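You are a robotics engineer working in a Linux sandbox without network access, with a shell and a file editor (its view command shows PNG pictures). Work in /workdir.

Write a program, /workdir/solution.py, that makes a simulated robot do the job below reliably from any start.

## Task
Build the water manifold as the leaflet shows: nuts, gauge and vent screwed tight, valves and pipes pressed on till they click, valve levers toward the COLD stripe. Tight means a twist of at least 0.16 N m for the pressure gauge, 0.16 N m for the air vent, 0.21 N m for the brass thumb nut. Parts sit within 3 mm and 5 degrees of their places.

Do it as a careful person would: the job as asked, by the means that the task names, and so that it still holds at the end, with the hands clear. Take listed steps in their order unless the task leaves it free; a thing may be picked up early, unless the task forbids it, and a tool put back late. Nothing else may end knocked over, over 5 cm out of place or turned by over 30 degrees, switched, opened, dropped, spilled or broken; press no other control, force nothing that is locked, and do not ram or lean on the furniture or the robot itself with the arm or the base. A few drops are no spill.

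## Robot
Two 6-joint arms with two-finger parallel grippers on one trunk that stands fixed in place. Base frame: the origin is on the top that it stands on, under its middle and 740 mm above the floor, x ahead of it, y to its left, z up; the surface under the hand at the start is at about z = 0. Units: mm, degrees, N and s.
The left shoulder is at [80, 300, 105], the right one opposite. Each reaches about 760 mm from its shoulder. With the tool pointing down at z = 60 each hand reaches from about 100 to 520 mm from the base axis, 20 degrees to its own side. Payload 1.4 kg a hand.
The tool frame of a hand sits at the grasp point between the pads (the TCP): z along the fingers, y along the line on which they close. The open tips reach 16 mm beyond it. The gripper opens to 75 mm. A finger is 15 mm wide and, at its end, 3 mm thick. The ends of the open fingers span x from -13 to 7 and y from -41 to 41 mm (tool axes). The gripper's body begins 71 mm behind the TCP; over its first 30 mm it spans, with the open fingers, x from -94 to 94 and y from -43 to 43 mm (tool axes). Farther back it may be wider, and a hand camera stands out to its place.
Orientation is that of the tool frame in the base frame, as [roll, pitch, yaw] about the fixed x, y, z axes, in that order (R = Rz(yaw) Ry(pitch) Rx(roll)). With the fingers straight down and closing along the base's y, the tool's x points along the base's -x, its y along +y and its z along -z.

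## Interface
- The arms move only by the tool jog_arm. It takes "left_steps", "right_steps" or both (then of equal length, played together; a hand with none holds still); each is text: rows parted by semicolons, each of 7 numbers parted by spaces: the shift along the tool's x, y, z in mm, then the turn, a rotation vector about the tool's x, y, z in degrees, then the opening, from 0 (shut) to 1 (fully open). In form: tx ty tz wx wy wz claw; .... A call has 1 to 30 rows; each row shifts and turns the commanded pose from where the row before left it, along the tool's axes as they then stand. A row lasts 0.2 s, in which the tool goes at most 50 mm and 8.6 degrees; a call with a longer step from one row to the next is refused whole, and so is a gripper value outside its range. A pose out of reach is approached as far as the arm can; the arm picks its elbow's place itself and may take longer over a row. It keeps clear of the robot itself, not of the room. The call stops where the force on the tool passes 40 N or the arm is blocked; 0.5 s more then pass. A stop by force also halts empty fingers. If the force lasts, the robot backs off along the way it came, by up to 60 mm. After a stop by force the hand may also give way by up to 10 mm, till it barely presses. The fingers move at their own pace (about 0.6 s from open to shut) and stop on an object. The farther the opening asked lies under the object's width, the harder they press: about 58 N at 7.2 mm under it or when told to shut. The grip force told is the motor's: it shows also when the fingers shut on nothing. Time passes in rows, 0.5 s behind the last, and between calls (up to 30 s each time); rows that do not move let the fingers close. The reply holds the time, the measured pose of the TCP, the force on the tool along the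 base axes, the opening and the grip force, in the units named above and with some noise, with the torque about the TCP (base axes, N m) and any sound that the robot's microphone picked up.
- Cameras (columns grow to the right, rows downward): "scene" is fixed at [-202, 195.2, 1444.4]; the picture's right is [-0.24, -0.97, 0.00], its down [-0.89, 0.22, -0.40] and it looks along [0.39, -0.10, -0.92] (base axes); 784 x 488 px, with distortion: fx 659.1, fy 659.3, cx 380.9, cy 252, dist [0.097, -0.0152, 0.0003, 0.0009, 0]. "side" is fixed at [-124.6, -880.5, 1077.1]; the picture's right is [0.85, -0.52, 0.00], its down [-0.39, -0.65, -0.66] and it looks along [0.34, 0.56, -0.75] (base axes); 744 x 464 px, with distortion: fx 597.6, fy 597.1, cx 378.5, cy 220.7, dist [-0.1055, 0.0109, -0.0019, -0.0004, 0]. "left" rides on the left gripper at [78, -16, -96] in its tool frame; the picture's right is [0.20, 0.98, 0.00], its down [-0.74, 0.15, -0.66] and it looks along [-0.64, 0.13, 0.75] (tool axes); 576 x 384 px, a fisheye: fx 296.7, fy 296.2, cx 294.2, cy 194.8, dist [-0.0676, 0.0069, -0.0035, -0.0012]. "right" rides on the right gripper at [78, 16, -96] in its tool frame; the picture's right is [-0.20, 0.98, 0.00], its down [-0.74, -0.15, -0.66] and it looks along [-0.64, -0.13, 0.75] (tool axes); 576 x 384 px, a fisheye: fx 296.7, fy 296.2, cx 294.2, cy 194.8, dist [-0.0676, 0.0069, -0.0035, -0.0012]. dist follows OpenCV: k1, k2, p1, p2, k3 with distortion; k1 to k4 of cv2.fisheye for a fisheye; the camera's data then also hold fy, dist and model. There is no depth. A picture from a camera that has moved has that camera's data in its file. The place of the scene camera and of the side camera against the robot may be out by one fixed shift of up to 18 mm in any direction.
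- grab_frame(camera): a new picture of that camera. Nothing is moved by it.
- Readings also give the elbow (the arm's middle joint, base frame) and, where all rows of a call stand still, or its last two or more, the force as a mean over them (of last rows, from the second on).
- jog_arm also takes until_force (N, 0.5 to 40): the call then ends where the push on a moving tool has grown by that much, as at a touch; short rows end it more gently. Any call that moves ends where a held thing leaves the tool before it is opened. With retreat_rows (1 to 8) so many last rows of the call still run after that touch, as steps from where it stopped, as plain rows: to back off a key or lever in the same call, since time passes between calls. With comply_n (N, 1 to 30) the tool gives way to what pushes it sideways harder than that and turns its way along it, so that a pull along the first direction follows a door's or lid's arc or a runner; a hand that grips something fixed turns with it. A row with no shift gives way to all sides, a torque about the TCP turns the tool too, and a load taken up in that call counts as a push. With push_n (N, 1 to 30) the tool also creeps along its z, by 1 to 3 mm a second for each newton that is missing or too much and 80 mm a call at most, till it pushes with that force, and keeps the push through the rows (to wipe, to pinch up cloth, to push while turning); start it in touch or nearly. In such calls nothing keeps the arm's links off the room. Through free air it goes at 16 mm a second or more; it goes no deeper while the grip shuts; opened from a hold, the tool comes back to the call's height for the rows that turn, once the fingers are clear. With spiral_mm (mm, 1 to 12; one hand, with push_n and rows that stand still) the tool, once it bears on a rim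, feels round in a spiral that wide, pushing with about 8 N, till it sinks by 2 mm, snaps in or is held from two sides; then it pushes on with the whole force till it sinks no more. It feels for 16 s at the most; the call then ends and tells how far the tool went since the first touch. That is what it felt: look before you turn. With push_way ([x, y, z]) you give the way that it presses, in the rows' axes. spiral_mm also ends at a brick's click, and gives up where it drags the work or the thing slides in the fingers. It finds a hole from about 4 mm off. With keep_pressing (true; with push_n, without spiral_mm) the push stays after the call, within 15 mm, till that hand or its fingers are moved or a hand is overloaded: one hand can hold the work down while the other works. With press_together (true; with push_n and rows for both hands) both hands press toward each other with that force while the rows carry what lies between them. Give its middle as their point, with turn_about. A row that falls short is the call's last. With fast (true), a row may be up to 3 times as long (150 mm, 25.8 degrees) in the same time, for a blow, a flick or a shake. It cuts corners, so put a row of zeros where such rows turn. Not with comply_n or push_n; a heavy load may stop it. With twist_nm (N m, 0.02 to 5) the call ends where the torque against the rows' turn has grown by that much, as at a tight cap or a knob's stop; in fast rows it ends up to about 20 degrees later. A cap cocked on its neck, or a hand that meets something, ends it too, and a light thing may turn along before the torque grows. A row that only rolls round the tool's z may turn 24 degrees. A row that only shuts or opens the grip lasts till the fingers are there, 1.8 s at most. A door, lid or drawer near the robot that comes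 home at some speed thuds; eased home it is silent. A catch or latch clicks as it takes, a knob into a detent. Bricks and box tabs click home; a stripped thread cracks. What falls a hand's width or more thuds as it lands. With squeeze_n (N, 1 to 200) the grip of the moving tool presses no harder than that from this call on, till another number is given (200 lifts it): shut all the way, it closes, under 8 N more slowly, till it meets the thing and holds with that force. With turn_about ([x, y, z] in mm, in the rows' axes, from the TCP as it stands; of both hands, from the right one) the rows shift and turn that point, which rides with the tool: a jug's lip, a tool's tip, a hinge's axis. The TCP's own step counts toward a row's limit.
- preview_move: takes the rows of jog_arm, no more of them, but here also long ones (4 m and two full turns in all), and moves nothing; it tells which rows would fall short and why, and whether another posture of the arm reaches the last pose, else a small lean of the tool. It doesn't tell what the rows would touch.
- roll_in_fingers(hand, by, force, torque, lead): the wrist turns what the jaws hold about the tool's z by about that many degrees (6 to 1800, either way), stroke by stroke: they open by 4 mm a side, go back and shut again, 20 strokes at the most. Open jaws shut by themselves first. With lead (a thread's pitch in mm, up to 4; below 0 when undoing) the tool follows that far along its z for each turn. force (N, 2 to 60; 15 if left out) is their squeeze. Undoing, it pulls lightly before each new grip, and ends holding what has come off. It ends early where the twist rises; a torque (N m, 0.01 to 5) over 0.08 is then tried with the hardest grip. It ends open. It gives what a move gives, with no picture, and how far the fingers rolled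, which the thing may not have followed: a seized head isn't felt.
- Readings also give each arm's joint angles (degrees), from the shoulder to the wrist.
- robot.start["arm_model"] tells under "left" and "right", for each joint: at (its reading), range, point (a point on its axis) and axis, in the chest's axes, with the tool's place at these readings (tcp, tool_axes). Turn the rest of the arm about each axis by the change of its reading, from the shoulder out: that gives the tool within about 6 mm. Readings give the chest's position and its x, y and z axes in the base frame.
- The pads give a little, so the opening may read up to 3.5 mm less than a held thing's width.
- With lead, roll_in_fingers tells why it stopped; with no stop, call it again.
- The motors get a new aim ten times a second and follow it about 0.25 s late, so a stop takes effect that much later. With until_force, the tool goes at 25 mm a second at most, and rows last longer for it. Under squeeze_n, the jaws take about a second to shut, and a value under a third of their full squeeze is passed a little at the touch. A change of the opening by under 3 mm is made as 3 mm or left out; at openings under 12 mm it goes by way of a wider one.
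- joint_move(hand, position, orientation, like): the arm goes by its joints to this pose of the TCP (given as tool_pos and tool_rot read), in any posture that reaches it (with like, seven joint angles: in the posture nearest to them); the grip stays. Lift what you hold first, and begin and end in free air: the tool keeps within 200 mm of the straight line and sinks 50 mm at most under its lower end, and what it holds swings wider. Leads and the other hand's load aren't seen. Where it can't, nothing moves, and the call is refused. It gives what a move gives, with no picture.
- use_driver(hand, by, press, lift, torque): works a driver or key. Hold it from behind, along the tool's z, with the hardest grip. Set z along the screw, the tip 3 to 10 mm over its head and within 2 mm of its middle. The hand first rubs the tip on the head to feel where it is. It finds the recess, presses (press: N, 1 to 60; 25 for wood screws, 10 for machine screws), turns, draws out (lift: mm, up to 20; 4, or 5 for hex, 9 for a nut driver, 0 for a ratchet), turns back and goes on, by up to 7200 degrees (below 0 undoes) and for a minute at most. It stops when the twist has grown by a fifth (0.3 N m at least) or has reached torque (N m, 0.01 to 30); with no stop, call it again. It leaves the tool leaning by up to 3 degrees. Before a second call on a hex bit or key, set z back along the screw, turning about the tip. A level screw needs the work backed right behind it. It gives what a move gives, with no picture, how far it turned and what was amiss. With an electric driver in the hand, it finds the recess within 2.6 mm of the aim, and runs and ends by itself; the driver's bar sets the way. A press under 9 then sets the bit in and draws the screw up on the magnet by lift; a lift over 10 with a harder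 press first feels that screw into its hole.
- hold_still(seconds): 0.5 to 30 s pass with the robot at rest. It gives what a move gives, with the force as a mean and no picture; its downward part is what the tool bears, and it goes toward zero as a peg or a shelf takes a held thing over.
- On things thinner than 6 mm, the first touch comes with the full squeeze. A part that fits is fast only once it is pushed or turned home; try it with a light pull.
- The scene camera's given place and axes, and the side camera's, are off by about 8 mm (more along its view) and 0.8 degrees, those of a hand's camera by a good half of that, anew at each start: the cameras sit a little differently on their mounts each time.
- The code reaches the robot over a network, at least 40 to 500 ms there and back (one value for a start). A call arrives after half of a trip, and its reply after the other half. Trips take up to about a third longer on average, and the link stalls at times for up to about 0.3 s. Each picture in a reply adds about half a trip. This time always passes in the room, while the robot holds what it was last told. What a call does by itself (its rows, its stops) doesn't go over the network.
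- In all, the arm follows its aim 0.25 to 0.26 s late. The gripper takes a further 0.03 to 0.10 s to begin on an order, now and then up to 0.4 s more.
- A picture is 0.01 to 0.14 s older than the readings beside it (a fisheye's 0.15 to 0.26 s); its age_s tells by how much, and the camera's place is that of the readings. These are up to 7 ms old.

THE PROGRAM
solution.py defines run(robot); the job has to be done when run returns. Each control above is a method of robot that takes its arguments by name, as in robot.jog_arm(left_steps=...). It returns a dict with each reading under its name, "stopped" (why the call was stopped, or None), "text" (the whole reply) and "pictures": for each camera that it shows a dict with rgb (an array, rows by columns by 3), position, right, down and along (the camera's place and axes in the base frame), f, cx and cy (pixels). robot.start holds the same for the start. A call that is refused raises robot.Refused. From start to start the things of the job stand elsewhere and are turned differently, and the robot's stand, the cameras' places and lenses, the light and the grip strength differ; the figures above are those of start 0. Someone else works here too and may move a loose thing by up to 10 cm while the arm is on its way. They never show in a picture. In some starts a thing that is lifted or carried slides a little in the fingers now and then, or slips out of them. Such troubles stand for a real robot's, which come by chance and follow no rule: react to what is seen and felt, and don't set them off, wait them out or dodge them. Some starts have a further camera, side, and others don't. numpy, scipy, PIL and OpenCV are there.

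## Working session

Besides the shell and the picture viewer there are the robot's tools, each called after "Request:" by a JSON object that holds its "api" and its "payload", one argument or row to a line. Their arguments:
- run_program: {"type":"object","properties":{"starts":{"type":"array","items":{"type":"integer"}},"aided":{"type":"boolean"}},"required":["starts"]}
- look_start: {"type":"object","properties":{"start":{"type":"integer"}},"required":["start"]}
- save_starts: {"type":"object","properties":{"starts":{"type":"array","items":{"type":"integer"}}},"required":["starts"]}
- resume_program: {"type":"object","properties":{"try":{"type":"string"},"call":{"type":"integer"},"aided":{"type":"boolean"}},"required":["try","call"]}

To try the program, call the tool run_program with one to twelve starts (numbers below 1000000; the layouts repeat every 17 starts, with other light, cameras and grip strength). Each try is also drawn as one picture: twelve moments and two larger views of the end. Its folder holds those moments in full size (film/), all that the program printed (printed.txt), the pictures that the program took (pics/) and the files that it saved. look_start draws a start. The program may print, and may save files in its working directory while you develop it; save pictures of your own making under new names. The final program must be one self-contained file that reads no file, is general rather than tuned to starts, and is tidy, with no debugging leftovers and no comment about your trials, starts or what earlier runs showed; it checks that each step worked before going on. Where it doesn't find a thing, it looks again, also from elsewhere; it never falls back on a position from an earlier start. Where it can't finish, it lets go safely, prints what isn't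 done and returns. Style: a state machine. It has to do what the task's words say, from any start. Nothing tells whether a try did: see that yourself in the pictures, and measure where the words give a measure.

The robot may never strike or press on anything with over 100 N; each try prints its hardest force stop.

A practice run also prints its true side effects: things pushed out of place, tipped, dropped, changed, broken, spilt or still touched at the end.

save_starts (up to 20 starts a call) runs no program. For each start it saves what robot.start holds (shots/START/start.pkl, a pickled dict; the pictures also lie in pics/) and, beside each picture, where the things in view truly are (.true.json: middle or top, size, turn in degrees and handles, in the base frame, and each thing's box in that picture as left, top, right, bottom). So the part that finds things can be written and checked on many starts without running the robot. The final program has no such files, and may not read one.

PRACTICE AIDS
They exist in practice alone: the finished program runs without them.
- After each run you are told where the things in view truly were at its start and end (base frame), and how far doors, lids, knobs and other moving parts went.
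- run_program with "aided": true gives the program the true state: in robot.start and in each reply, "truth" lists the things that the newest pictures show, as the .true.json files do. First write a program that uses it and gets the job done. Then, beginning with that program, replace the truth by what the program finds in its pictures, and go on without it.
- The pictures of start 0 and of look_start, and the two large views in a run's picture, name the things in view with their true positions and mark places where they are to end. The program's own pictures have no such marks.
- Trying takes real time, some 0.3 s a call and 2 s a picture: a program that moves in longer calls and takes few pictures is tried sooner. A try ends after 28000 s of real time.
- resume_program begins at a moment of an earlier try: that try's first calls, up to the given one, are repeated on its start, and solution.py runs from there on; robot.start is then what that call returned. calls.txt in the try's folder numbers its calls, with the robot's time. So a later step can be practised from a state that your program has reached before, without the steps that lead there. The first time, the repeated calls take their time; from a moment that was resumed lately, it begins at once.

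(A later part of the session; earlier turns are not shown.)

```bash
cd /workdir && ls -la . src exp tools && wc -l src/* exp/* tools/*
```

```text
.:
total 140
drwxr-xr-x 11 agent agent  4096 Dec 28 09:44 .
drwxr-xr-x 22 root  root   4096 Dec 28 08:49 ..
-rw-r--r--  1 agent agent   359 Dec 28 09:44 build.py
drwxr-xr-x  3 agent agent  4096 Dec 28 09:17 dev
drwxr-xr-x  2 agent agent  4096 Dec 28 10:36 exp
drwxr-xr-x  2 agent agent  4096 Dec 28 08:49 pics
drwxr-xr-x 39 agent agent  4096 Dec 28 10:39 runs
drwxr-xr-x 19 agent agent  4096 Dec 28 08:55 shots
-rw-r--r--  1 agent agent 86125 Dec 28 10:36 solution.py
drwxr-xr-x  2 agent agent  4096 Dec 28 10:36 src
drwxr-xr-x  3 agent agent  4096 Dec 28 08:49 start0
drwxr-xr-x  2 agent agent  4096 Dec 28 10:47 tools
drwxr-xr-x  2 agent agent  4096 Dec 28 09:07 v

exp:
total 36
drwxr-xr-x  2 agent agent 4096 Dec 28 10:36 .
drwxr-xr-x 11 agent agent 4096 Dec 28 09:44 ..
-rw-r--r--  1 agent agent 3451 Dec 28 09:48 base.py
-rw-r--r--  1 agent agent 1514 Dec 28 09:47 closeups.py
-rw-r--r--  1 agent agent 2700 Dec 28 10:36 e1.py
-rw-r--r--  1 agent agent 1586 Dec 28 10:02 fric.py
-rw-r--r--  1 agent agent 8368 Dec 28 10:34 lab.py

src:
total 96
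drwxr-xr-x  2 agent agent  4096 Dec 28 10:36 .
drwxr-xr-x 11 agent agent  4096 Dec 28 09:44 ..
-rw-r--r--  1 agent agent  3364 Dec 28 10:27 01_geometry.py
-rw-r--r--  1 agent agent  4767 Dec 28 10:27 02_arm.py
-rw-r--r--  1 agent agent 15994 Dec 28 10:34 03_vision.py
-rw-r--r--  1 agent agent 10619 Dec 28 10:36 04_parts.py
-rw-r--r--  1 agent agent  7124 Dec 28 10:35 05_terrain.py
-rw-r--r--  1 agent agent 10094 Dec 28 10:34 06_hand.py
-rw-r--r--  1 agent agent  6337 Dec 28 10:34 07_recognition.py
-rw-r--r--  1 agent agent  3427 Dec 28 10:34 08_bench.py
-rw-r--r--  1 agent agent  6542 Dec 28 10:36 09_planning.py
-rw-r--r--  1 agent agent  6789 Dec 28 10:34 10_skills.py

tools:
total 1028
drwxr-xr-x  2 agent agent   4096 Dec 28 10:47 .
drwxr-xr-x 11 agent agent   4096 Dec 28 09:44 ..
-rw-r--r--  1 agent agent  75057 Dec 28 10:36 S.py
-rw-r--r--  1 agent agent   3274 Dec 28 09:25 ard.py
-rw-r--r--  1 agent agent   2731 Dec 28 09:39 ard2.py
-rw-r--r--  1 agent agent   2071 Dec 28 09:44 calfit.py
-rw-r--r--  1 agent agent    588 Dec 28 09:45 calfit2.py
-rw-r--r--  1 agent agent   2101 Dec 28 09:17 common.py
-rw-r--r--  1 agent agent   1924 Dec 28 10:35 fake.py
-rw-r--r--  1 agent agent   5287 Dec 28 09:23 finger.pkl
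-rw-r--r--  1 agent agent   2214 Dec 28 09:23 finger.py
-rw-r--r--  1 agent agent   3772 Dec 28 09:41 parts.py
-rw-r--r--  1 agent agent   3462 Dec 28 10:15 parts2.py
-rw-r--r--  1 agent agent   2772 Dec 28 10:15 parts3.py
-rw-r--r--  1 agent agent   1290 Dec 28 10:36 plan.py
-rw-r--r--  1 agent agent   2339 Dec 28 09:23 plate.py
-rw-r--r--  1 agent agent  35856 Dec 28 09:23 plate0.pkl
-rw-r--r--  1 agent agent 328850 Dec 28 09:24 plate1.pkl
-rw-r--r--  1 agent agent   1185 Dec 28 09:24 plate2.py
-rw-r--r--  1 agent agent 485845 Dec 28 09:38 plate3.pkl
-rw-r--r--  1 agent agent   1321 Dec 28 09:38 plate3.py
-rw-r--r--  1 agent agent   1204 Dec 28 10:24 reach.py
-rw-r--r--  1 agent agent   2362 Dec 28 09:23 shape.py
-rw-r--r--  1 agent agent    890 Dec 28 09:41 stiff.py
-rw-r--r--  1 agent agent    591 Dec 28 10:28 t1.py
-rw-r--r--  1 agent agent    483 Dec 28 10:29 t2.py
-rw-r--r--  1 agent agent   1638 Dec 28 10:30 t3.py
-rw-r--r--  1 agent agent    541 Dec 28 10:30 t4.py
-rw-r--r--  1 agent agent   1266 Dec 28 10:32 t5.py
-rw-r--r--  1 agent agent    566 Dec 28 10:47 t6.py
-rw-r--r--  1 agent agent   2380 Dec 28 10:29 tr.py
-rw-r--r--  1 agent agent   1091 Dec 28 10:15 tri.py
    117 src/01_geometry.py
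    110 src/02_arm.py
    335 src/03_vision.py
    191 src/04_parts.py
    167 src/05_terrain.py
    222 src/06_hand.py
    121 src/07_recognition.py
     82 src/08_bench.py
    125 src/09_planning.py
    145 src/10_skills.py
     66 exp/base.py
     29 exp/closeups.py
     47 exp/e1.py
     24 exp/fric.py
    115 exp/lab.py
   1615 tools/S.py
     63 tools/ard.py
     43 tools/ard2.py
     34 tools/calfit.py
      9 tools/calfit2.py
     32 tools/common.py
     24 tools/fake.py
     60 tools/finger.pkl
     38 tools/finger.py
     52 tools/parts.py
     43 tools/parts2.py
     29 tools/parts3.py
     18 tools/plan.py
     38 tools/plate.py
    257 tools/plate0.pkl
    774 tools/plate1.pkl
     18 tools/plate2.py
   1344 tools/plate3.pkl
     20 tools/plate3.py
     23 tools/reach.py
     35 tools/shape.py
     14 tools/stiff.py
      8 tools/t1.py
     12 tools/t2.py
     34 tools/t3.py
     10 tools/t4.py
     23 tools/t5.py
     10 tools/t6.py
     34 tools/tr.py
     13 tools/tri.py
   6623 total
```

View /workdir/v/a.png

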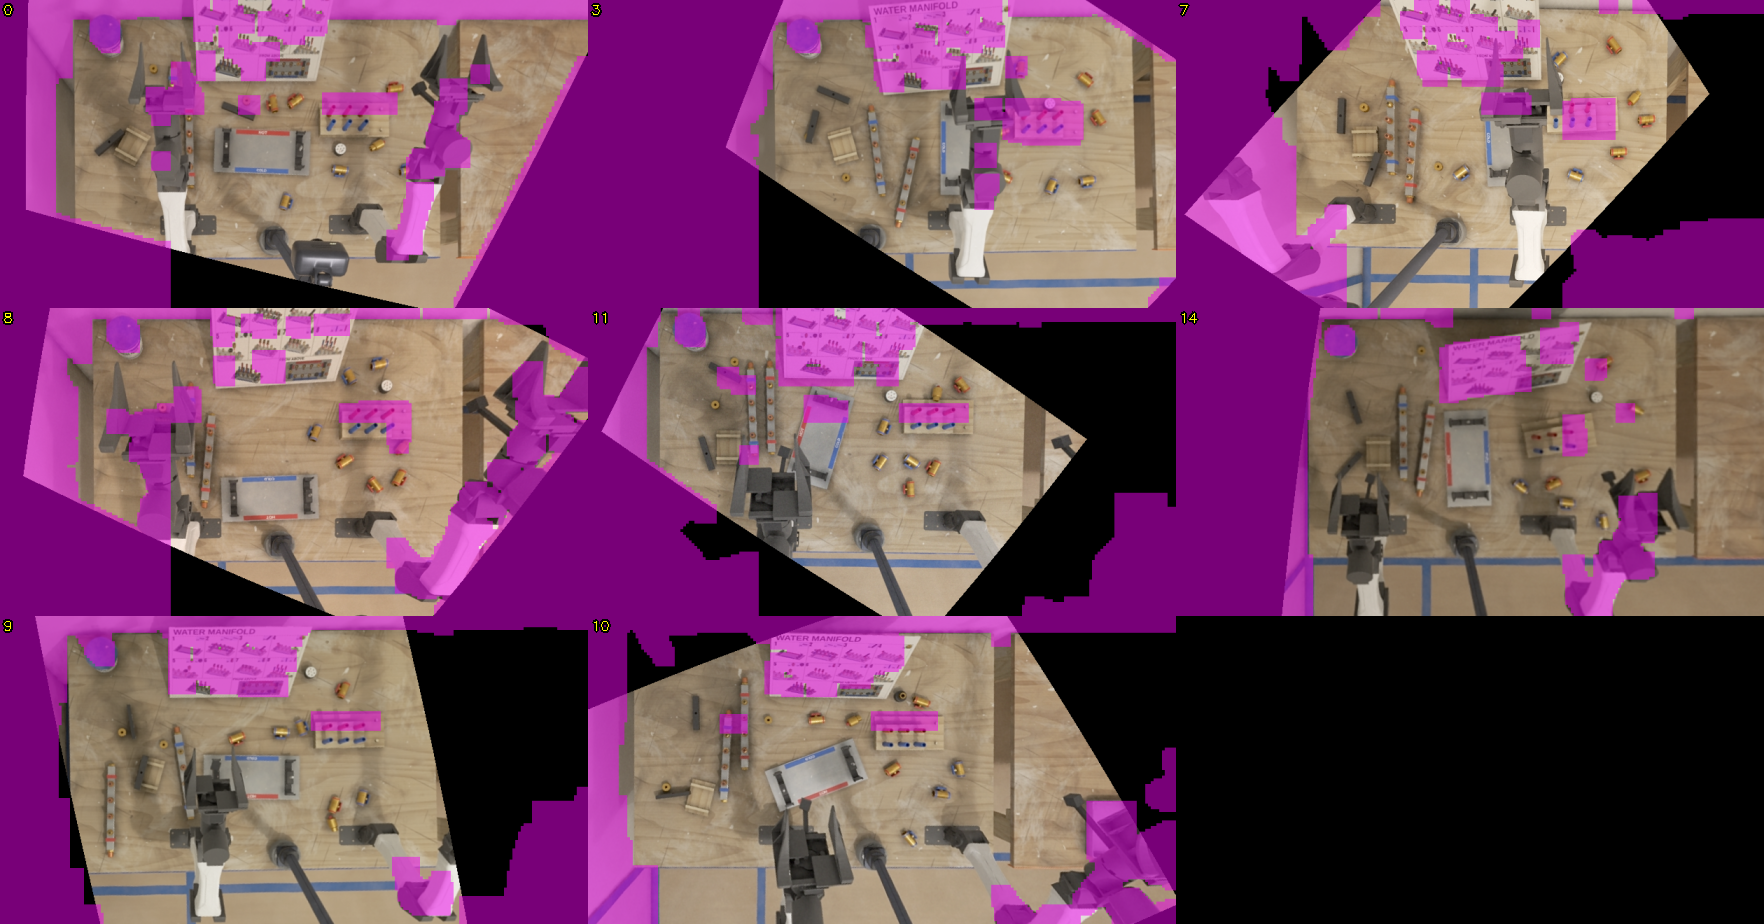

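```bash
cd /workdir && cat src/01_geometry.py src/02_arm.py src/03_vision.py
```

```text
"""Builds the water manifold of the leaflet with two arms and their hand cameras.

Lengths are in mm and angles in degrees. A pose is a 4 x 4 matrix. World poses refer to the
table top; "read" poses are those that the robot reports and takes, which are a little off.
"""
import functools
import itertools
from dataclasses import dataclass, field

import cv2
import numpy as np
from scipy.spatial import ConvexHull
from scipy.spatial.transform import Rotation

cv2.setNumThreads(1)


# ---------------------------------------------------------------------------------- geometry

UP = np.array([0.0, 0.0, 1.0])


def norm(v):
    return np.linalg.norm(v, axis=-1)


def unit(v):
    v = np.asarray(v, float)
    return v / (norm(v)[..., None] + 1e-12)


def wrap(angle):
    return (angle + 180.0) % 360.0 - 180.0


def shift(x=0.0, y=0.0, z=0.0):
    T = np.zeros(np.broadcast(x, y, z).shape + (4, 4)) + np.eye(4)
    T[..., 0, 3], T[..., 1, 3], T[..., 2, 3] = x, y, z
    return T


def turn(axis, angle):
    """The pose turned about the x, y or z axis; an array of angles gives an array of poses."""
    i, j = {"x": (1, 2), "y": (2, 0), "z": (0, 1)}[axis]
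    a = np.radians(angle)
    T = np.zeros(np.shape(a) + (4, 4)) + np.eye(4)
    T[..., i, i] = T[..., j, j] = np.cos(a)
    T[..., j, i] = np.sin(a)
    T[..., i, j] = -T[..., j, i]
    return T


def twist(x):
    """The pose of a shift x[:3] and a rotation vector x[3:]."""
    T = shift(*x[:3])
    T[:3, :3] = cv2.Rodrigues(np.radians(np.asarray(x[3:], float)))[0]
    return T


def untwist(T):
    return np.r_[T[:3, 3], Rotation.from_matrix(T[:3, :3]).as_rotvec(degrees=True)]


def inv(T):
    out = np.zeros_like(T) + np.eye(4)
    out[..., :3, :3] = np.swapaxes(T[..., :3, :3], -1, -2)
    out[..., :3, 3:] = -out[..., :3, :3] @ T[..., :3, 3:]
    return out


def apply(T, points):
    """Points carried by a pose, or an array of points carried by each of many poses."""
    moved = np.asarray(points, float) @ np.swapaxes(T[..., :3, :3], -1, -2)
    return moved + (T[:3, 3] if T.ndim == 2 else T[..., None, :3, 3])


def gap(A, B):
    """Distance and angle between two poses."""
    d = untwist(inv(A) @ B)
    return norm(d[:3]), norm(d[3:])


def angle_between(a, b):
    return np.degrees(np.arccos(np.clip((unit(a) * unit(b)).sum(-1), -1.0, 1.0)))


def heading(v):
    return np.degrees(np.arctan2(v[..., 1], v[..., 0]))


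def turned_about(point, rotvec):
    """The world motion that turns things about a point."""
    return shift(*point) @ twist(np.r_[0, 0, 0, rotvec]) @ shift(*-np.asarray(point))


def swing(a, b):
    """The shortest rotation vector that takes direction a to direction b."""
    return unit(np.cross(a, b)) * angle_between(a, b)


def grid(*axes):
    return np.array(list(itertools.product(*axes)), float)


def ring(radius, z, count, centre=(0.0, 0.0), phase=0.0):
    a = np.radians(phase + np.arange(count) * 360.0 / count)
    return np.c_[centre[0] + radius * np.cos(a), centre[1] + radius * np.sin(a), np.full(count, z)]


def thinned(points, spacing):
    """Some of the points, no two closer than the spacing, the outermost first."""
    points = points[np.argsort(-norm(points - points.mean(0)))]
    kept = []
    while len(points):
        kept.append(points[0])
        points = points[norm(points - points[0]) > spacing]
    return np.array(kept)


# -------------------------------------------------------------------------------- kinematics

SIDE = {"left": 1, "right": -1}
LIMITS = np.array([[-148, 173], [-88, 118], [2, 175], [-88, 88], [2, 178], [-118, 118]], float)
UPPER_ARM, FOREARM, FOREARM_BEND = 264.0, np.hypot(245, 60), np.degrees(np.arctan2(60, 245))
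WRIST_LINK = 73.9
TOOL = np.array([44.0, 0.0, 166.3])
HOME = np.array([0.0, 25.0, 75.0, 81.0, 90.0, 0.0])
LINK_MASSES = ((1, 1.3, (0, 0, 130)), (2, 1.0, (-50, 0, 130)), (3, 0.45, (0, 0, 50)),
               (4, 0.4, (0, 0, 20)), (5, 0.75, (5, 0, 75)))


def shoulder(side):
    return np.array([60.0, 300.0 * side, 105.0])


def link_frames(side, q):
    """The poses of the six links and of the tool."""
    q = np.moveaxis(np.asarray(q, float), -1, 0)
    steps = (shift(*shoulder(side)) @ turn("z", -side * q[0]),
             shift(20) @ turn("y", q[1]),
             shift(z=UPPER_ARM) @ turn("y", q[2]),
             shift(-60, 0, 245) @ turn("y", q[3]),
             shift(z=WRIST_LINK) @ turn("x", -side * (q[4] - 90)),
             turn("z", -side * q[5]),
             shift(*TOOL))
    return list(itertools.accumulate(steps, np.matmul))


def forward(side, q):
    return link_frames(side, q)[-1]


def inverse(side, T):
    """The joint angles for tool poses; NaN where they are out of reach."""
    wrist = T[..., :3, 3] - T[..., :3, :3] @ TOOL - shoulder(side)
    azimuth = heading(wrist)
    R = turn("z", -azimuth) @ T
    lean = -np.degrees(np.arcsin(np.clip(R[..., 1, 2], -1, 1)))
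    pitch = np.arctan2(R[..., 0, 2], R[..., 2, 2]) % (2 * np.pi)
    roll = heading((turn("x", -lean) @ turn("y", -np.degrees(pitch)) @ R)[..., 0])
    r = norm(wrist[..., :2]) - 20 - WRIST_LINK * np.sin(pitch)
    h = wrist[..., 2] - WRIST_LINK * np.cos(pitch)
    cosine = (r * r + h * h - UPPER_ARM ** 2 - FOREARM ** 2) / (2 * UPPER_ARM * FOREARM)
    bend = np.arccos(np.where(np.abs(cosine) <= 1, cosine, np.nan))
    q2 = np.degrees(np.arctan2(r, h)
                    - np.arctan2(FOREARM * np.sin(bend), UPPER_ARM + FOREARM * np.cos(bend)))
    q3 = np.degrees(bend) + FOREARM_BEND
    return np.stack([-side * azimuth, q2, q3, np.degrees(pitch) - q2 - q3,
                     90 - side * lean, -side * roll], -1)


def margin(q):
    """How far the joints are from their nearest limit."""
    return np.nan_to_num(np.minimum(q - LIMITS[:, 0], LIMITS[:, 1] - q).min(-1), nan=-99.0)


def joint_axes(side, frames):
    signs = (-side, 1, 1, 1, -side, -side)
    return np.array([s * F[:3, k] for F, k, s in zip(frames, (2, 1, 1, 1, 0, 2), signs)])


def gravity_torque(side, q):
    frames = link_frames(side, q)
    axes, pivots = joint_axes(side, frames), np.array([F[:3, 3] for F in frames[:6]])
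    torque = np.zeros(6)
    for link, mass, centre in LINK_MASSES:
        arm = (apply(frames[link], centre) - pivots)[:link + 1] / 1000
        torque[:link + 1] += 9.81 * mass * (arm[:, 1] * -axes[:link + 1, 0]
                                            + arm[:, 0] * axes[:link + 1, 1])
    return torque


class Arm:
    """An arm as it truly is: its joints' zeros, its stand and its tool's length are a little off."""

    USUAL = np.array([-0.15, 0.25, -0.2, 0, -0.2, 0.15, 0, 0.8, 1.8, 0, -0.65, -1.4])
    SPREAD = np.array([0.35, 0.6, 0.45, 2.3, 0.8, 1.8, 1.5, 1.2, 1.5, 0.4, 0.55, 0.7])
    FLEX = np.array([0, 0.02, 0.13, 0, 0, 0])
    PLAY = np.array([0.13, 0, 0, 0.14, 0.14, 0.14])

    def __init__(self, side, errors=USUAL):
        self.side, self.tip = side, shift(z=errors[11])
        self.zeros = errors[:6] + self.sag(HOME, 0.0)
        tilt = turned_about(shoulder(side), np.r_[errors[9:11], 0])
        astray = tilt @ forward(side, HOME + self.zeros) @ self.tip - forward(side, HOME)
        self.stand = shift(*(errors[6:9] * [1, side, 1] - astray[:3, 3])) @ tilt
        self.offsets = errors[:6]

    def sag(self, q, slack):
        """How far the links lie from their motors; slack is the first joint's, from -1 to 1."""
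        torque = gravity_torque(self.side, q)
        return self.FLEX * torque + self.PLAY * np.r_[slack, np.tanh(torque[1:] / 0.1)]

    def frames(self, q):
        """World poses of the links and the tool for many joint readings, good for planning."""
        return [self.stand @ F for F in link_frames(self.side, q + self.zeros)]

    def solve(self, T):
        """Joint readings for many world poses of the tool, good for planning."""
        return inverse(self.side, inv(self.stand) @ T @ inv(self.tip)) - self.zeros

    def tool(self, q, slack=0.0):
        return self.stand @ forward(self.side, q + self.offsets + self.sag(q, slack)) @ self.tip

    def exact(self, T, slack=0.0):
        q = self.solve(T)
        return q + self.zeros - self.offsets - self.sag(q, slack)


# ------------------------------------------------------------------------------------ vision

WOOD, GREY, BLACK, RED, BLUE, BRASS, COPPER = range(7)


def sigmoid(x):
    return 1 / (1 + np.exp(np.clip(-x, -30, 30)))


def wood_tone(pictures):
    """The table's tint and brightness, against which all colours are judged."""
    small = [cv2.GaussianBlur(rgb, (0, 0), 1.5)[::4, ::4].reshape(-1, 3) for rgb in pictures]
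    r, g, b = np.log(np.vstack(small).astype(np.float32) + 4).T
    warmth = 0.5 * (r - g) - 0.86 * (b - g)
    wood = (g > 3.9) & (warmth > 0.17) & (warmth < 0.55) & (r - g < 0.35)
    return np.median(np.c_[r - g, b - g, g][wood if wood.any() else slice(None)], 0)


def classify(rgb, tone):
    """For each pixel, how likely each of the seven colours is."""
    r, g, b = np.moveaxis(np.log(cv2.GaussianBlur(rgb.astype(np.float32), (0, 0), 0.6) + 4), -1, 0)
    u, v, light = r - g - tone[0], b - g - tone[1], g - tone[2]
    cool, hue = -0.5 * u + 0.86 * v, np.degrees(np.arctan2(-v, u))
    warm = sigmoid((np.maximum(np.maximum(u, -v), 0.75 * (u - v)) - 0.25) / 0.04)
    red, brass = sigmoid((26 - hue) / 4), sigmoid((hue - 63) / 3)
    blue = (1 - warm) * sigmoid((cool - 0.52) / 0.06)
    dark = sigmoid((-0.5 - light) / 0.1)
    rest = 1 - warm - blue
    neutral = rest * sigmoid((cool - 0.1 + 0.05 * dark) / 0.025)
    return np.stack([rest - neutral, neutral * (1 - dark), neutral * dark, warm * red, blue,
                     warm * brass, warm * (1 - red) * (1 - brass)], -1)


def sample(image, uv):
    """Bilinear values of an image at a two-dimensional array of pixel places."""
    uv = uv.astype(np.float32)
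    return cv2.remap(image, uv[..., 0], uv[..., 1], cv2.INTER_LINEAR,
                     borderMode=cv2.BORDER_REPLICATE)


def given_pose(picture):
    u, _, v = np.linalg.svd(np.array([picture[k] for k in ("right", "down", "along")]).T)
    T = shift(*picture["position"])
    T[:3, :3] = u @ v
    return T


class View:
    """A picture with its lens, its pose and the bodies that hide things in it."""

    def __init__(self, picture, pose, tone):
        self.rgb, self.pose, self.cover = picture["rgb"], pose, []
        self.focal = np.array([picture["f"], picture.get("fy", picture["f"])])
        self.centre = np.array([picture["cx"], picture["cy"]])
        self.fisheye = picture.get("model") == "fisheye"
        self.dist = np.array(picture.get("dist", [0] * 5), float)
        self.set_colours(classify(self.rgb, tone))

    def set_colours(self, chances):
        self.chances = (255 * chances + 0.5).clip(0, 255).astype(np.uint8)
        self.layers = [np.ascontiguousarray(c) for c in np.split(self.chances, [4], -1)]

    @property
    def eye(self):
        return self.pose[:3, 3]

    def pixel(self, X):
        """Pixel places of points in the camera's frame."""
        x, y, z, k = X[..., 0], X[..., 1], X[..., 2], self.dist
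        if self.fisheye:
            r = np.hypot(x, y) + 1e-9
            t = np.arctan2(r, z)
            s = np.minimum(t * t, 2.0)
            gain = t * (1 + s * (k[0] + s * (k[1] + s * (k[2] + s * k[3])))) / r
            return np.stack([x * gain, y * gain], -1) * self.focal + self.centre
        x, y = x / np.maximum(z, 1e-3), y / np.maximum(z, 1e-3)
        s = np.minimum(x * x + y * y, 2.0)
        gain = 1 + s * (k[0] + s * (k[1] + s * k[4]))
        return np.stack([x * gain + 2 * k[2] * x * y + k[3] * (s + 2 * x * x),
                         y * gain + 2 * k[3] * x * y + k[2] * (s + 2 * y * y)],
                        -1) * self.focal + self.centre

    def project(self, points):
        return self.pixel(apply(inv(self.pose), points))

    def rays(self, uv):
        """World directions through pixel places."""
        m, k = (np.asarray(uv, float) - self.centre) / self.focal, self.dist
        if self.fisheye:
            t = d = norm(m)[..., None] + 1e-9
            for _ in range(8):
                s = np.minimum(t * t, 2.0)
                t = d / (1 + s * (k[0] + s * (k[1] + s * (k[2] + s * k[3]))))
            X = np.concatenate([m / d * np.sin(t), np.cos(t)], -1)
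        else:
            X = np.concatenate([m, np.ones_like(m[..., :1])], -1)
            for _ in range(12):
                X[..., :2] += (uv - self.pixel(X)) / self.focal
        return unit(X) @ self.pose[:3, :3].T

    def on_level(self, uv, z):
        d = self.rays(uv)
        return self.eye + d * ((z - self.eye[2]) / np.minimum(d[..., 2], -0.02))[..., None]

    def inside(self, uv, pad=3):
        height, width = self.rgb.shape[:2]
        ok = ((uv > pad) & (uv < np.array([width, height]) - 1 - pad)).all(-1)
        return ok & (norm(uv - self.centre) < 281 - pad) if self.fisheye else ok

    def colours(self, uv):
        return np.concatenate([sample(layer, uv) for layer in self.layers], -1) / np.float32(255)

    def mask(self, bodies, grow=0):
        """The pixels that some bodies cover."""
        out = np.zeros(self.rgb.shape[:2], np.uint8)
        for solids, T in bodies:
            seen = inv(self.pose) @ T
            for solid in solids:
                for piece in solid.pieces:
                    X = apply(seen, piece)
                    X = X[X[:, 2] > 0.1 * norm(X)]
                    if len(X) > 2:
                        corners = cv2.convexHull(self.pixel(X).round().astype(np.int32))
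                        cv2.fillConvexPoly(out, corners, 1)
        return cv2.dilate(out, np.ones((2 * grow + 1,) * 2, np.uint8)) > 0

    def edges(self, uv, outline, reach):
        """How far along its normal each outline point's edge lies, and how clear that edge is."""
        normal, rows = outline.normal, np.arange(len(uv))
        stride, width = max(1.0, reach / 10), 3
        half = int(np.ceil(reach / stride))
        along = (np.arange(-half - width, half + width) + 0.5) * stride
        chance = self.colours(uv[:, None] + normal[:, None] * along[:, None])
        inner = chance[rows, :, outline.inner]
        outer = np.where(outline.outer[:, None] < 0, 1 - inner,
                         0.7 * chance[rows, :, outline.outer] + 0.3 * (1 - inner))
        total = np.pad(np.cumsum(inner - outer, 1), ((0, 0), (1, 0)))
        step = (2 * total[:, width:-width] - total[:, :-2 * width] - total[:, 2 * width:]) / (2 * width)
        offsets = np.arange(-half, half + 1) * stride
        best = np.argmax(step * np.exp(-0.5 * (offsets / reach) ** 2), 1)
        offset, clarity = offsets[best], np.clip(step[rows, best], 0, 1)
        if stride > 1:
            return offset, clarity
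        along = offset[:, None] + np.arange(-3.5, 3.6, 0.5)
        shade = sample(self.rgb, uv[:, None] + normal[:, None] * along[..., None]).astype(float)
        change = shade[:, -5:].mean(1) - shade[:, :5].mean(1)
        profile = (shade * unit(change)[:, None]).sum(2)
        slope = profile[:, 3:] - profile[:, :-3]
        j = 2 + np.argmax(slope[:, 2:-2], 1)
        before, peak, after = slope[rows, j - 1], slope[rows, j], slope[rows, j + 1]
        fine = np.clip(0.5 * (before - after) / np.minimum(before - 2 * peak + after, -1e-6), -1, 1)
        contrast = norm(change) ** 2
        return offset + (j + fine) * 0.5 - 2.75, clarity * contrast / (contrast + 225)


class Solid:
    """A convex piece of one colour. Only traced pieces give edges to look for."""

    def __init__(self, points, colour, traced=True):
        hull = ConvexHull(points)
        P = self.points = hull.points
        self.colour, self.traced = colour, traced
        _, first, face = np.unique(np.round(hull.equations, 4) + 0.0, axis=0,
                                   return_index=True, return_inverse=True)
        self.planes, self.triangles = hull.equations[first], P[hull.simplices]
        self.normals = hull.equations[:, :3]
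        edges = np.array([(*np.delete(hull.simplices[i], k), face[i], face[j])
                          for i, near in enumerate(hull.neighbors) for k, j in enumerate(near)
                          if face[i] < face[j]])
        self.ends, self.faces = edges[:, :2], edges[:, 2:]
        self.middle = (P.min(0) + P.max(0)) / 2
        self.radius = norm(P - self.middle).max()
        self.pieces = self.cut(40.0)

    def placed(self, T):
        return Solid(apply(T, self.points), self.colour, self.traced)

    def cut(self, length):
        """The corners of slices no longer than the given length."""
        axis = np.ptp(self.points, axis=0).argmax()
        low, high = self.points[:, axis].min(), self.points[:, axis].max()
        count = int(np.ceil((high - low) / length))
        if count == 1:
            return [self.points]
        a, b = self.points[self.ends[:, 0]], self.points[self.ends[:, 1]]
        span = (b - a)[:, axis] + 1e-9
        pieces = []
        for start, end in itertools.pairwise(np.linspace(low, high, count + 1)):
            t = np.clip((np.array([[start], [end]]) - a[:, axis]) / span, 0, 1)
            P = (a + (b - a) * t[..., None]).reshape(-1, 3)
            P = P[(P[:, axis] > start - 1e-3) & (P[:, axis] < end + 1e-3)]
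            pieces.append(np.unique(P.round(2), axis=0))
        return pieces


def box(x, y, z, colour, traced=True):
    return Solid(grid(x, y, z), colour, traced)


def drum(width, z, colour, at=np.eye(4), sides=20, phase=0.0, traced=True):
    """A cylinder along z, or a cone if two widths are given."""
    widths = np.broadcast_to(width, 2) * (1.008 if sides > 8 else 1.0)
    points = np.vstack([ring(w / 2, level, sides, phase=phase) for w, level in zip(widths, z)])
    return Solid(apply(at, points), colour, traced)


class Skin:
    """Points spread evenly over the outside of some solids, with their normals and colours."""

    def __init__(self, solids, spacing):
        chance, found = np.random.default_rng(0), []
        for solid in solids:
            a, b, c = np.moveaxis(solid.triangles, 1, 0)
            areas = np.cumsum(norm(np.cross(b - a, c - a))) / 2 / spacing ** 2
            weight = 2.0 if solid.colour in (GREY, WOOD) and areas[-1] > 300 else 1.0
            k = np.searchsorted(areas, np.arange(0.5, areas[-1], weight ** 3))
            shares = chance.dirichlet(np.ones(3), len(k))
            P, N = (solid.triangles[k] * shares[..., None]).sum(1), solid.normals[k]
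            outside = np.all([((P + 0.6 * N) @ s.planes[:, :3].T + s.planes[:, 3]).max(1) > 0
                              for s in solids], 0)
            if solid.colour != WOOD:
                found.append(np.c_[P, N, np.full((len(k), 2), (solid.colour, weight ** 3 * spacing ** 2))][outside])
        found = np.vstack(found)
        self.points, self.normals, self.areas = found[:, :3], found[:, 3:6], found[:, 7]
        self.colours = found[:, 6].astype(int)


def cast(bodies, eye, rays):
    """Depth, colour and body number of what each ray hits first."""
    depth, colour, owner = np.full(len(rays), 1e9), np.full(len(rays), -1), np.full(len(rays), -1)
    for number, (solids, T) in enumerate(bodies):
        origin, d = (eye - T[:3, 3]) @ T[:3, :3], rays @ T[:3, :3]
        middles = np.array([s.middle for s in solids]) - origin
        spare = norm(middles) ** 2 - np.array([s.radius for s in solids]) ** 2
        near = (middles @ d.T > np.sqrt(np.maximum(spare, 0))[:, None]) | (spare < 0)[:, None]
        for k in np.flatnonzero(near.any(1)):
            planes, i = solids[k].planes, np.flatnonzero(near[k])
            slope = planes[:, :3] @ d[i].T
            t = -(planes[:, :3] @ origin + planes[:, 3])[:, None] / np.where(
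                np.abs(slope) < 1e-12, 1e-12, slope)
            leaving = slope > -1e-12
            enter, leave = np.where(leaving, -1e9, t).max(0), np.where(leaving, t, 1e9).min(0)
            hit = (enter < leave) & (enter > 0) & (enter < depth[i])
            depth[i[hit]], colour[i[hit]], owner[i[hit]] = enter[hit], solids[k].colour, number
    return depth, colour, owner


@dataclass
class Outline:
    """Points of a body where two colours meet in a view, with their normals in the picture."""
    points: np.ndarray
    normal: np.ndarray
    inner: np.ndarray
    outer: np.ndarray


def trace(view, solids, T, others, spacing):
    seen = inv(view.pose) @ T
    eye = inv(seen)[:3, 3]
    ends, owner = [], []
    for k, solid in enumerate(solids):
        if solid.traced:
            front = (solid.planes[:, :3] @ eye + solid.planes[:, 3] > 0)[solid.faces]
            ends.append(solid.points[solid.ends[front[:, 0] != front[:, 1]]])
            owner += [k] * len(ends[-1])
    a, b = np.moveaxis(np.vstack(ends), 1, 0)
    counts = np.radians(angle_between(a - eye, b - eye)) * view.focal[0] / spacing
    starts = np.r_[0, np.cumsum(counts)]
    marks = np.arange(0.5, starts[-1])
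    edge = np.searchsorted(starts, marks) - 1
    P = a[edge] + (b - a)[edge] * ((marks - starts[edge]) / counts[edge])[:, None]
    X = apply(seen, P)
    uv = view.pixel(X)
    ok = view.inside(uv) & (X[:, 2] > 5)
    P, uv, depth, along, owner = P[ok], uv[ok], norm(X[ok]), (b - a)[edge[ok]], np.array(owner, int)[edge[ok]]
    out = unit(np.cross(P - eye, along))
    out *= np.sign(((P - np.array([s.middle for s in solids])[owner]) * out).sum(1))[:, None]
    normal = unit((view.pixel(apply(seen, P + along * 1e-3)) - uv)[:, ::-1] * [1, -1])
    normal *= np.sign(((view.pixel(apply(seen, P + out * 0.1)) - uv) * normal).sum(1))[:, None]
    pixel_size = (depth / view.focal[0])[:, None]
    rays = unit(np.vstack([P + out * pixel_size * k - eye for k in (-0.15, -1.6, 0.9, 2.2)]))
    hits = cast([(solids, T), *view.cover, *others], view.eye, rays @ T[:3, :3].T)
    far, colour, body = (h.reshape(4, -1) for h in hits)
    inner = np.array([s.colour for s in solids])[owner]
    ok = ((body[0] == 0) & (far[0] > depth - 4) & (colour[0] == inner) & (colour[1] == inner)
          & (colour[2] != inner) & (colour[3] == colour[2]))
    return Outline(P[ok], normal[ok], inner[ok], colour[2][ok])


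def outline_slopes(view, T, outline):
    """Pixel places of an outline, and how its points move along their normals with the pose."""
    seen = inv(view.pose) @ T
    X = apply(seen, outline.points)
    uv = view.pixel(X)
    G = np.stack([((view.pixel(X + 0.01 * seen[:3, k]) - uv) * outline.normal).sum(1) * 100
                  for k in range(3)], 1)
    return uv, np.c_[G, np.radians(np.cross(outline.points, G))]


@dataclass
class Fit:
    """A fitted pose, what the picture tells about it, and the share of edges that were found."""
    pose: np.ndarray
    information: np.ndarray
    score: float = 0.0
    count: int = 0


def belief(T, place, angle, axes=np.eye(4)):
    """The information matrix of spreads that are given along the axes of another pose."""
    R = np.kron(np.eye(2), axes[:3, :3].T @ T[:3, :3])
    spreads = np.r_[np.broadcast_to(place, 3), np.broadcast_to(angle, 3)]
    return R.T @ np.diag(spreads ** -2.0) @ R


def fit(view, solids, T, prior, others=(), reaches=(8, 4, 2), anchor=None):
    """Moves a body from pose T until its outline lies on the picture's edges."""
    anchor = T if anchor is None else anchor
    for reach in reaches:
        outline = trace(view, solids, T, others, 4.5 if reach > 5 else 3.0)
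        if len(outline.points) < 8:
            return Fit(T, np.zeros((6, 6)))
        for _ in range(2):
            uv, J = outline_slopes(view, T, outline)
            offset, clarity = view.edges(uv, outline, reach)
            clarity, x, away = clarity * (clarity > 0.15), np.zeros(6), untwist(inv(anchor) @ T)
            for scale in reach * np.array([0.6, 0.4, 0.25, 0.25]):
                weight = clarity / ((1 + ((offset - J @ x) / scale) ** 2) * max(1.0, scale)) ** 2
                information = (J.T * weight) @ J
                x = np.linalg.solve(information + prior, J.T @ (weight * offset) - prior @ away)
            T = T @ twist(x)
    found = np.minimum(2 * clarity, 1) * np.exp(-0.5 * ((offset - J @ x) / 0.9) ** 2)
    return Fit(T, information, float(found.mean()), len(found))
```

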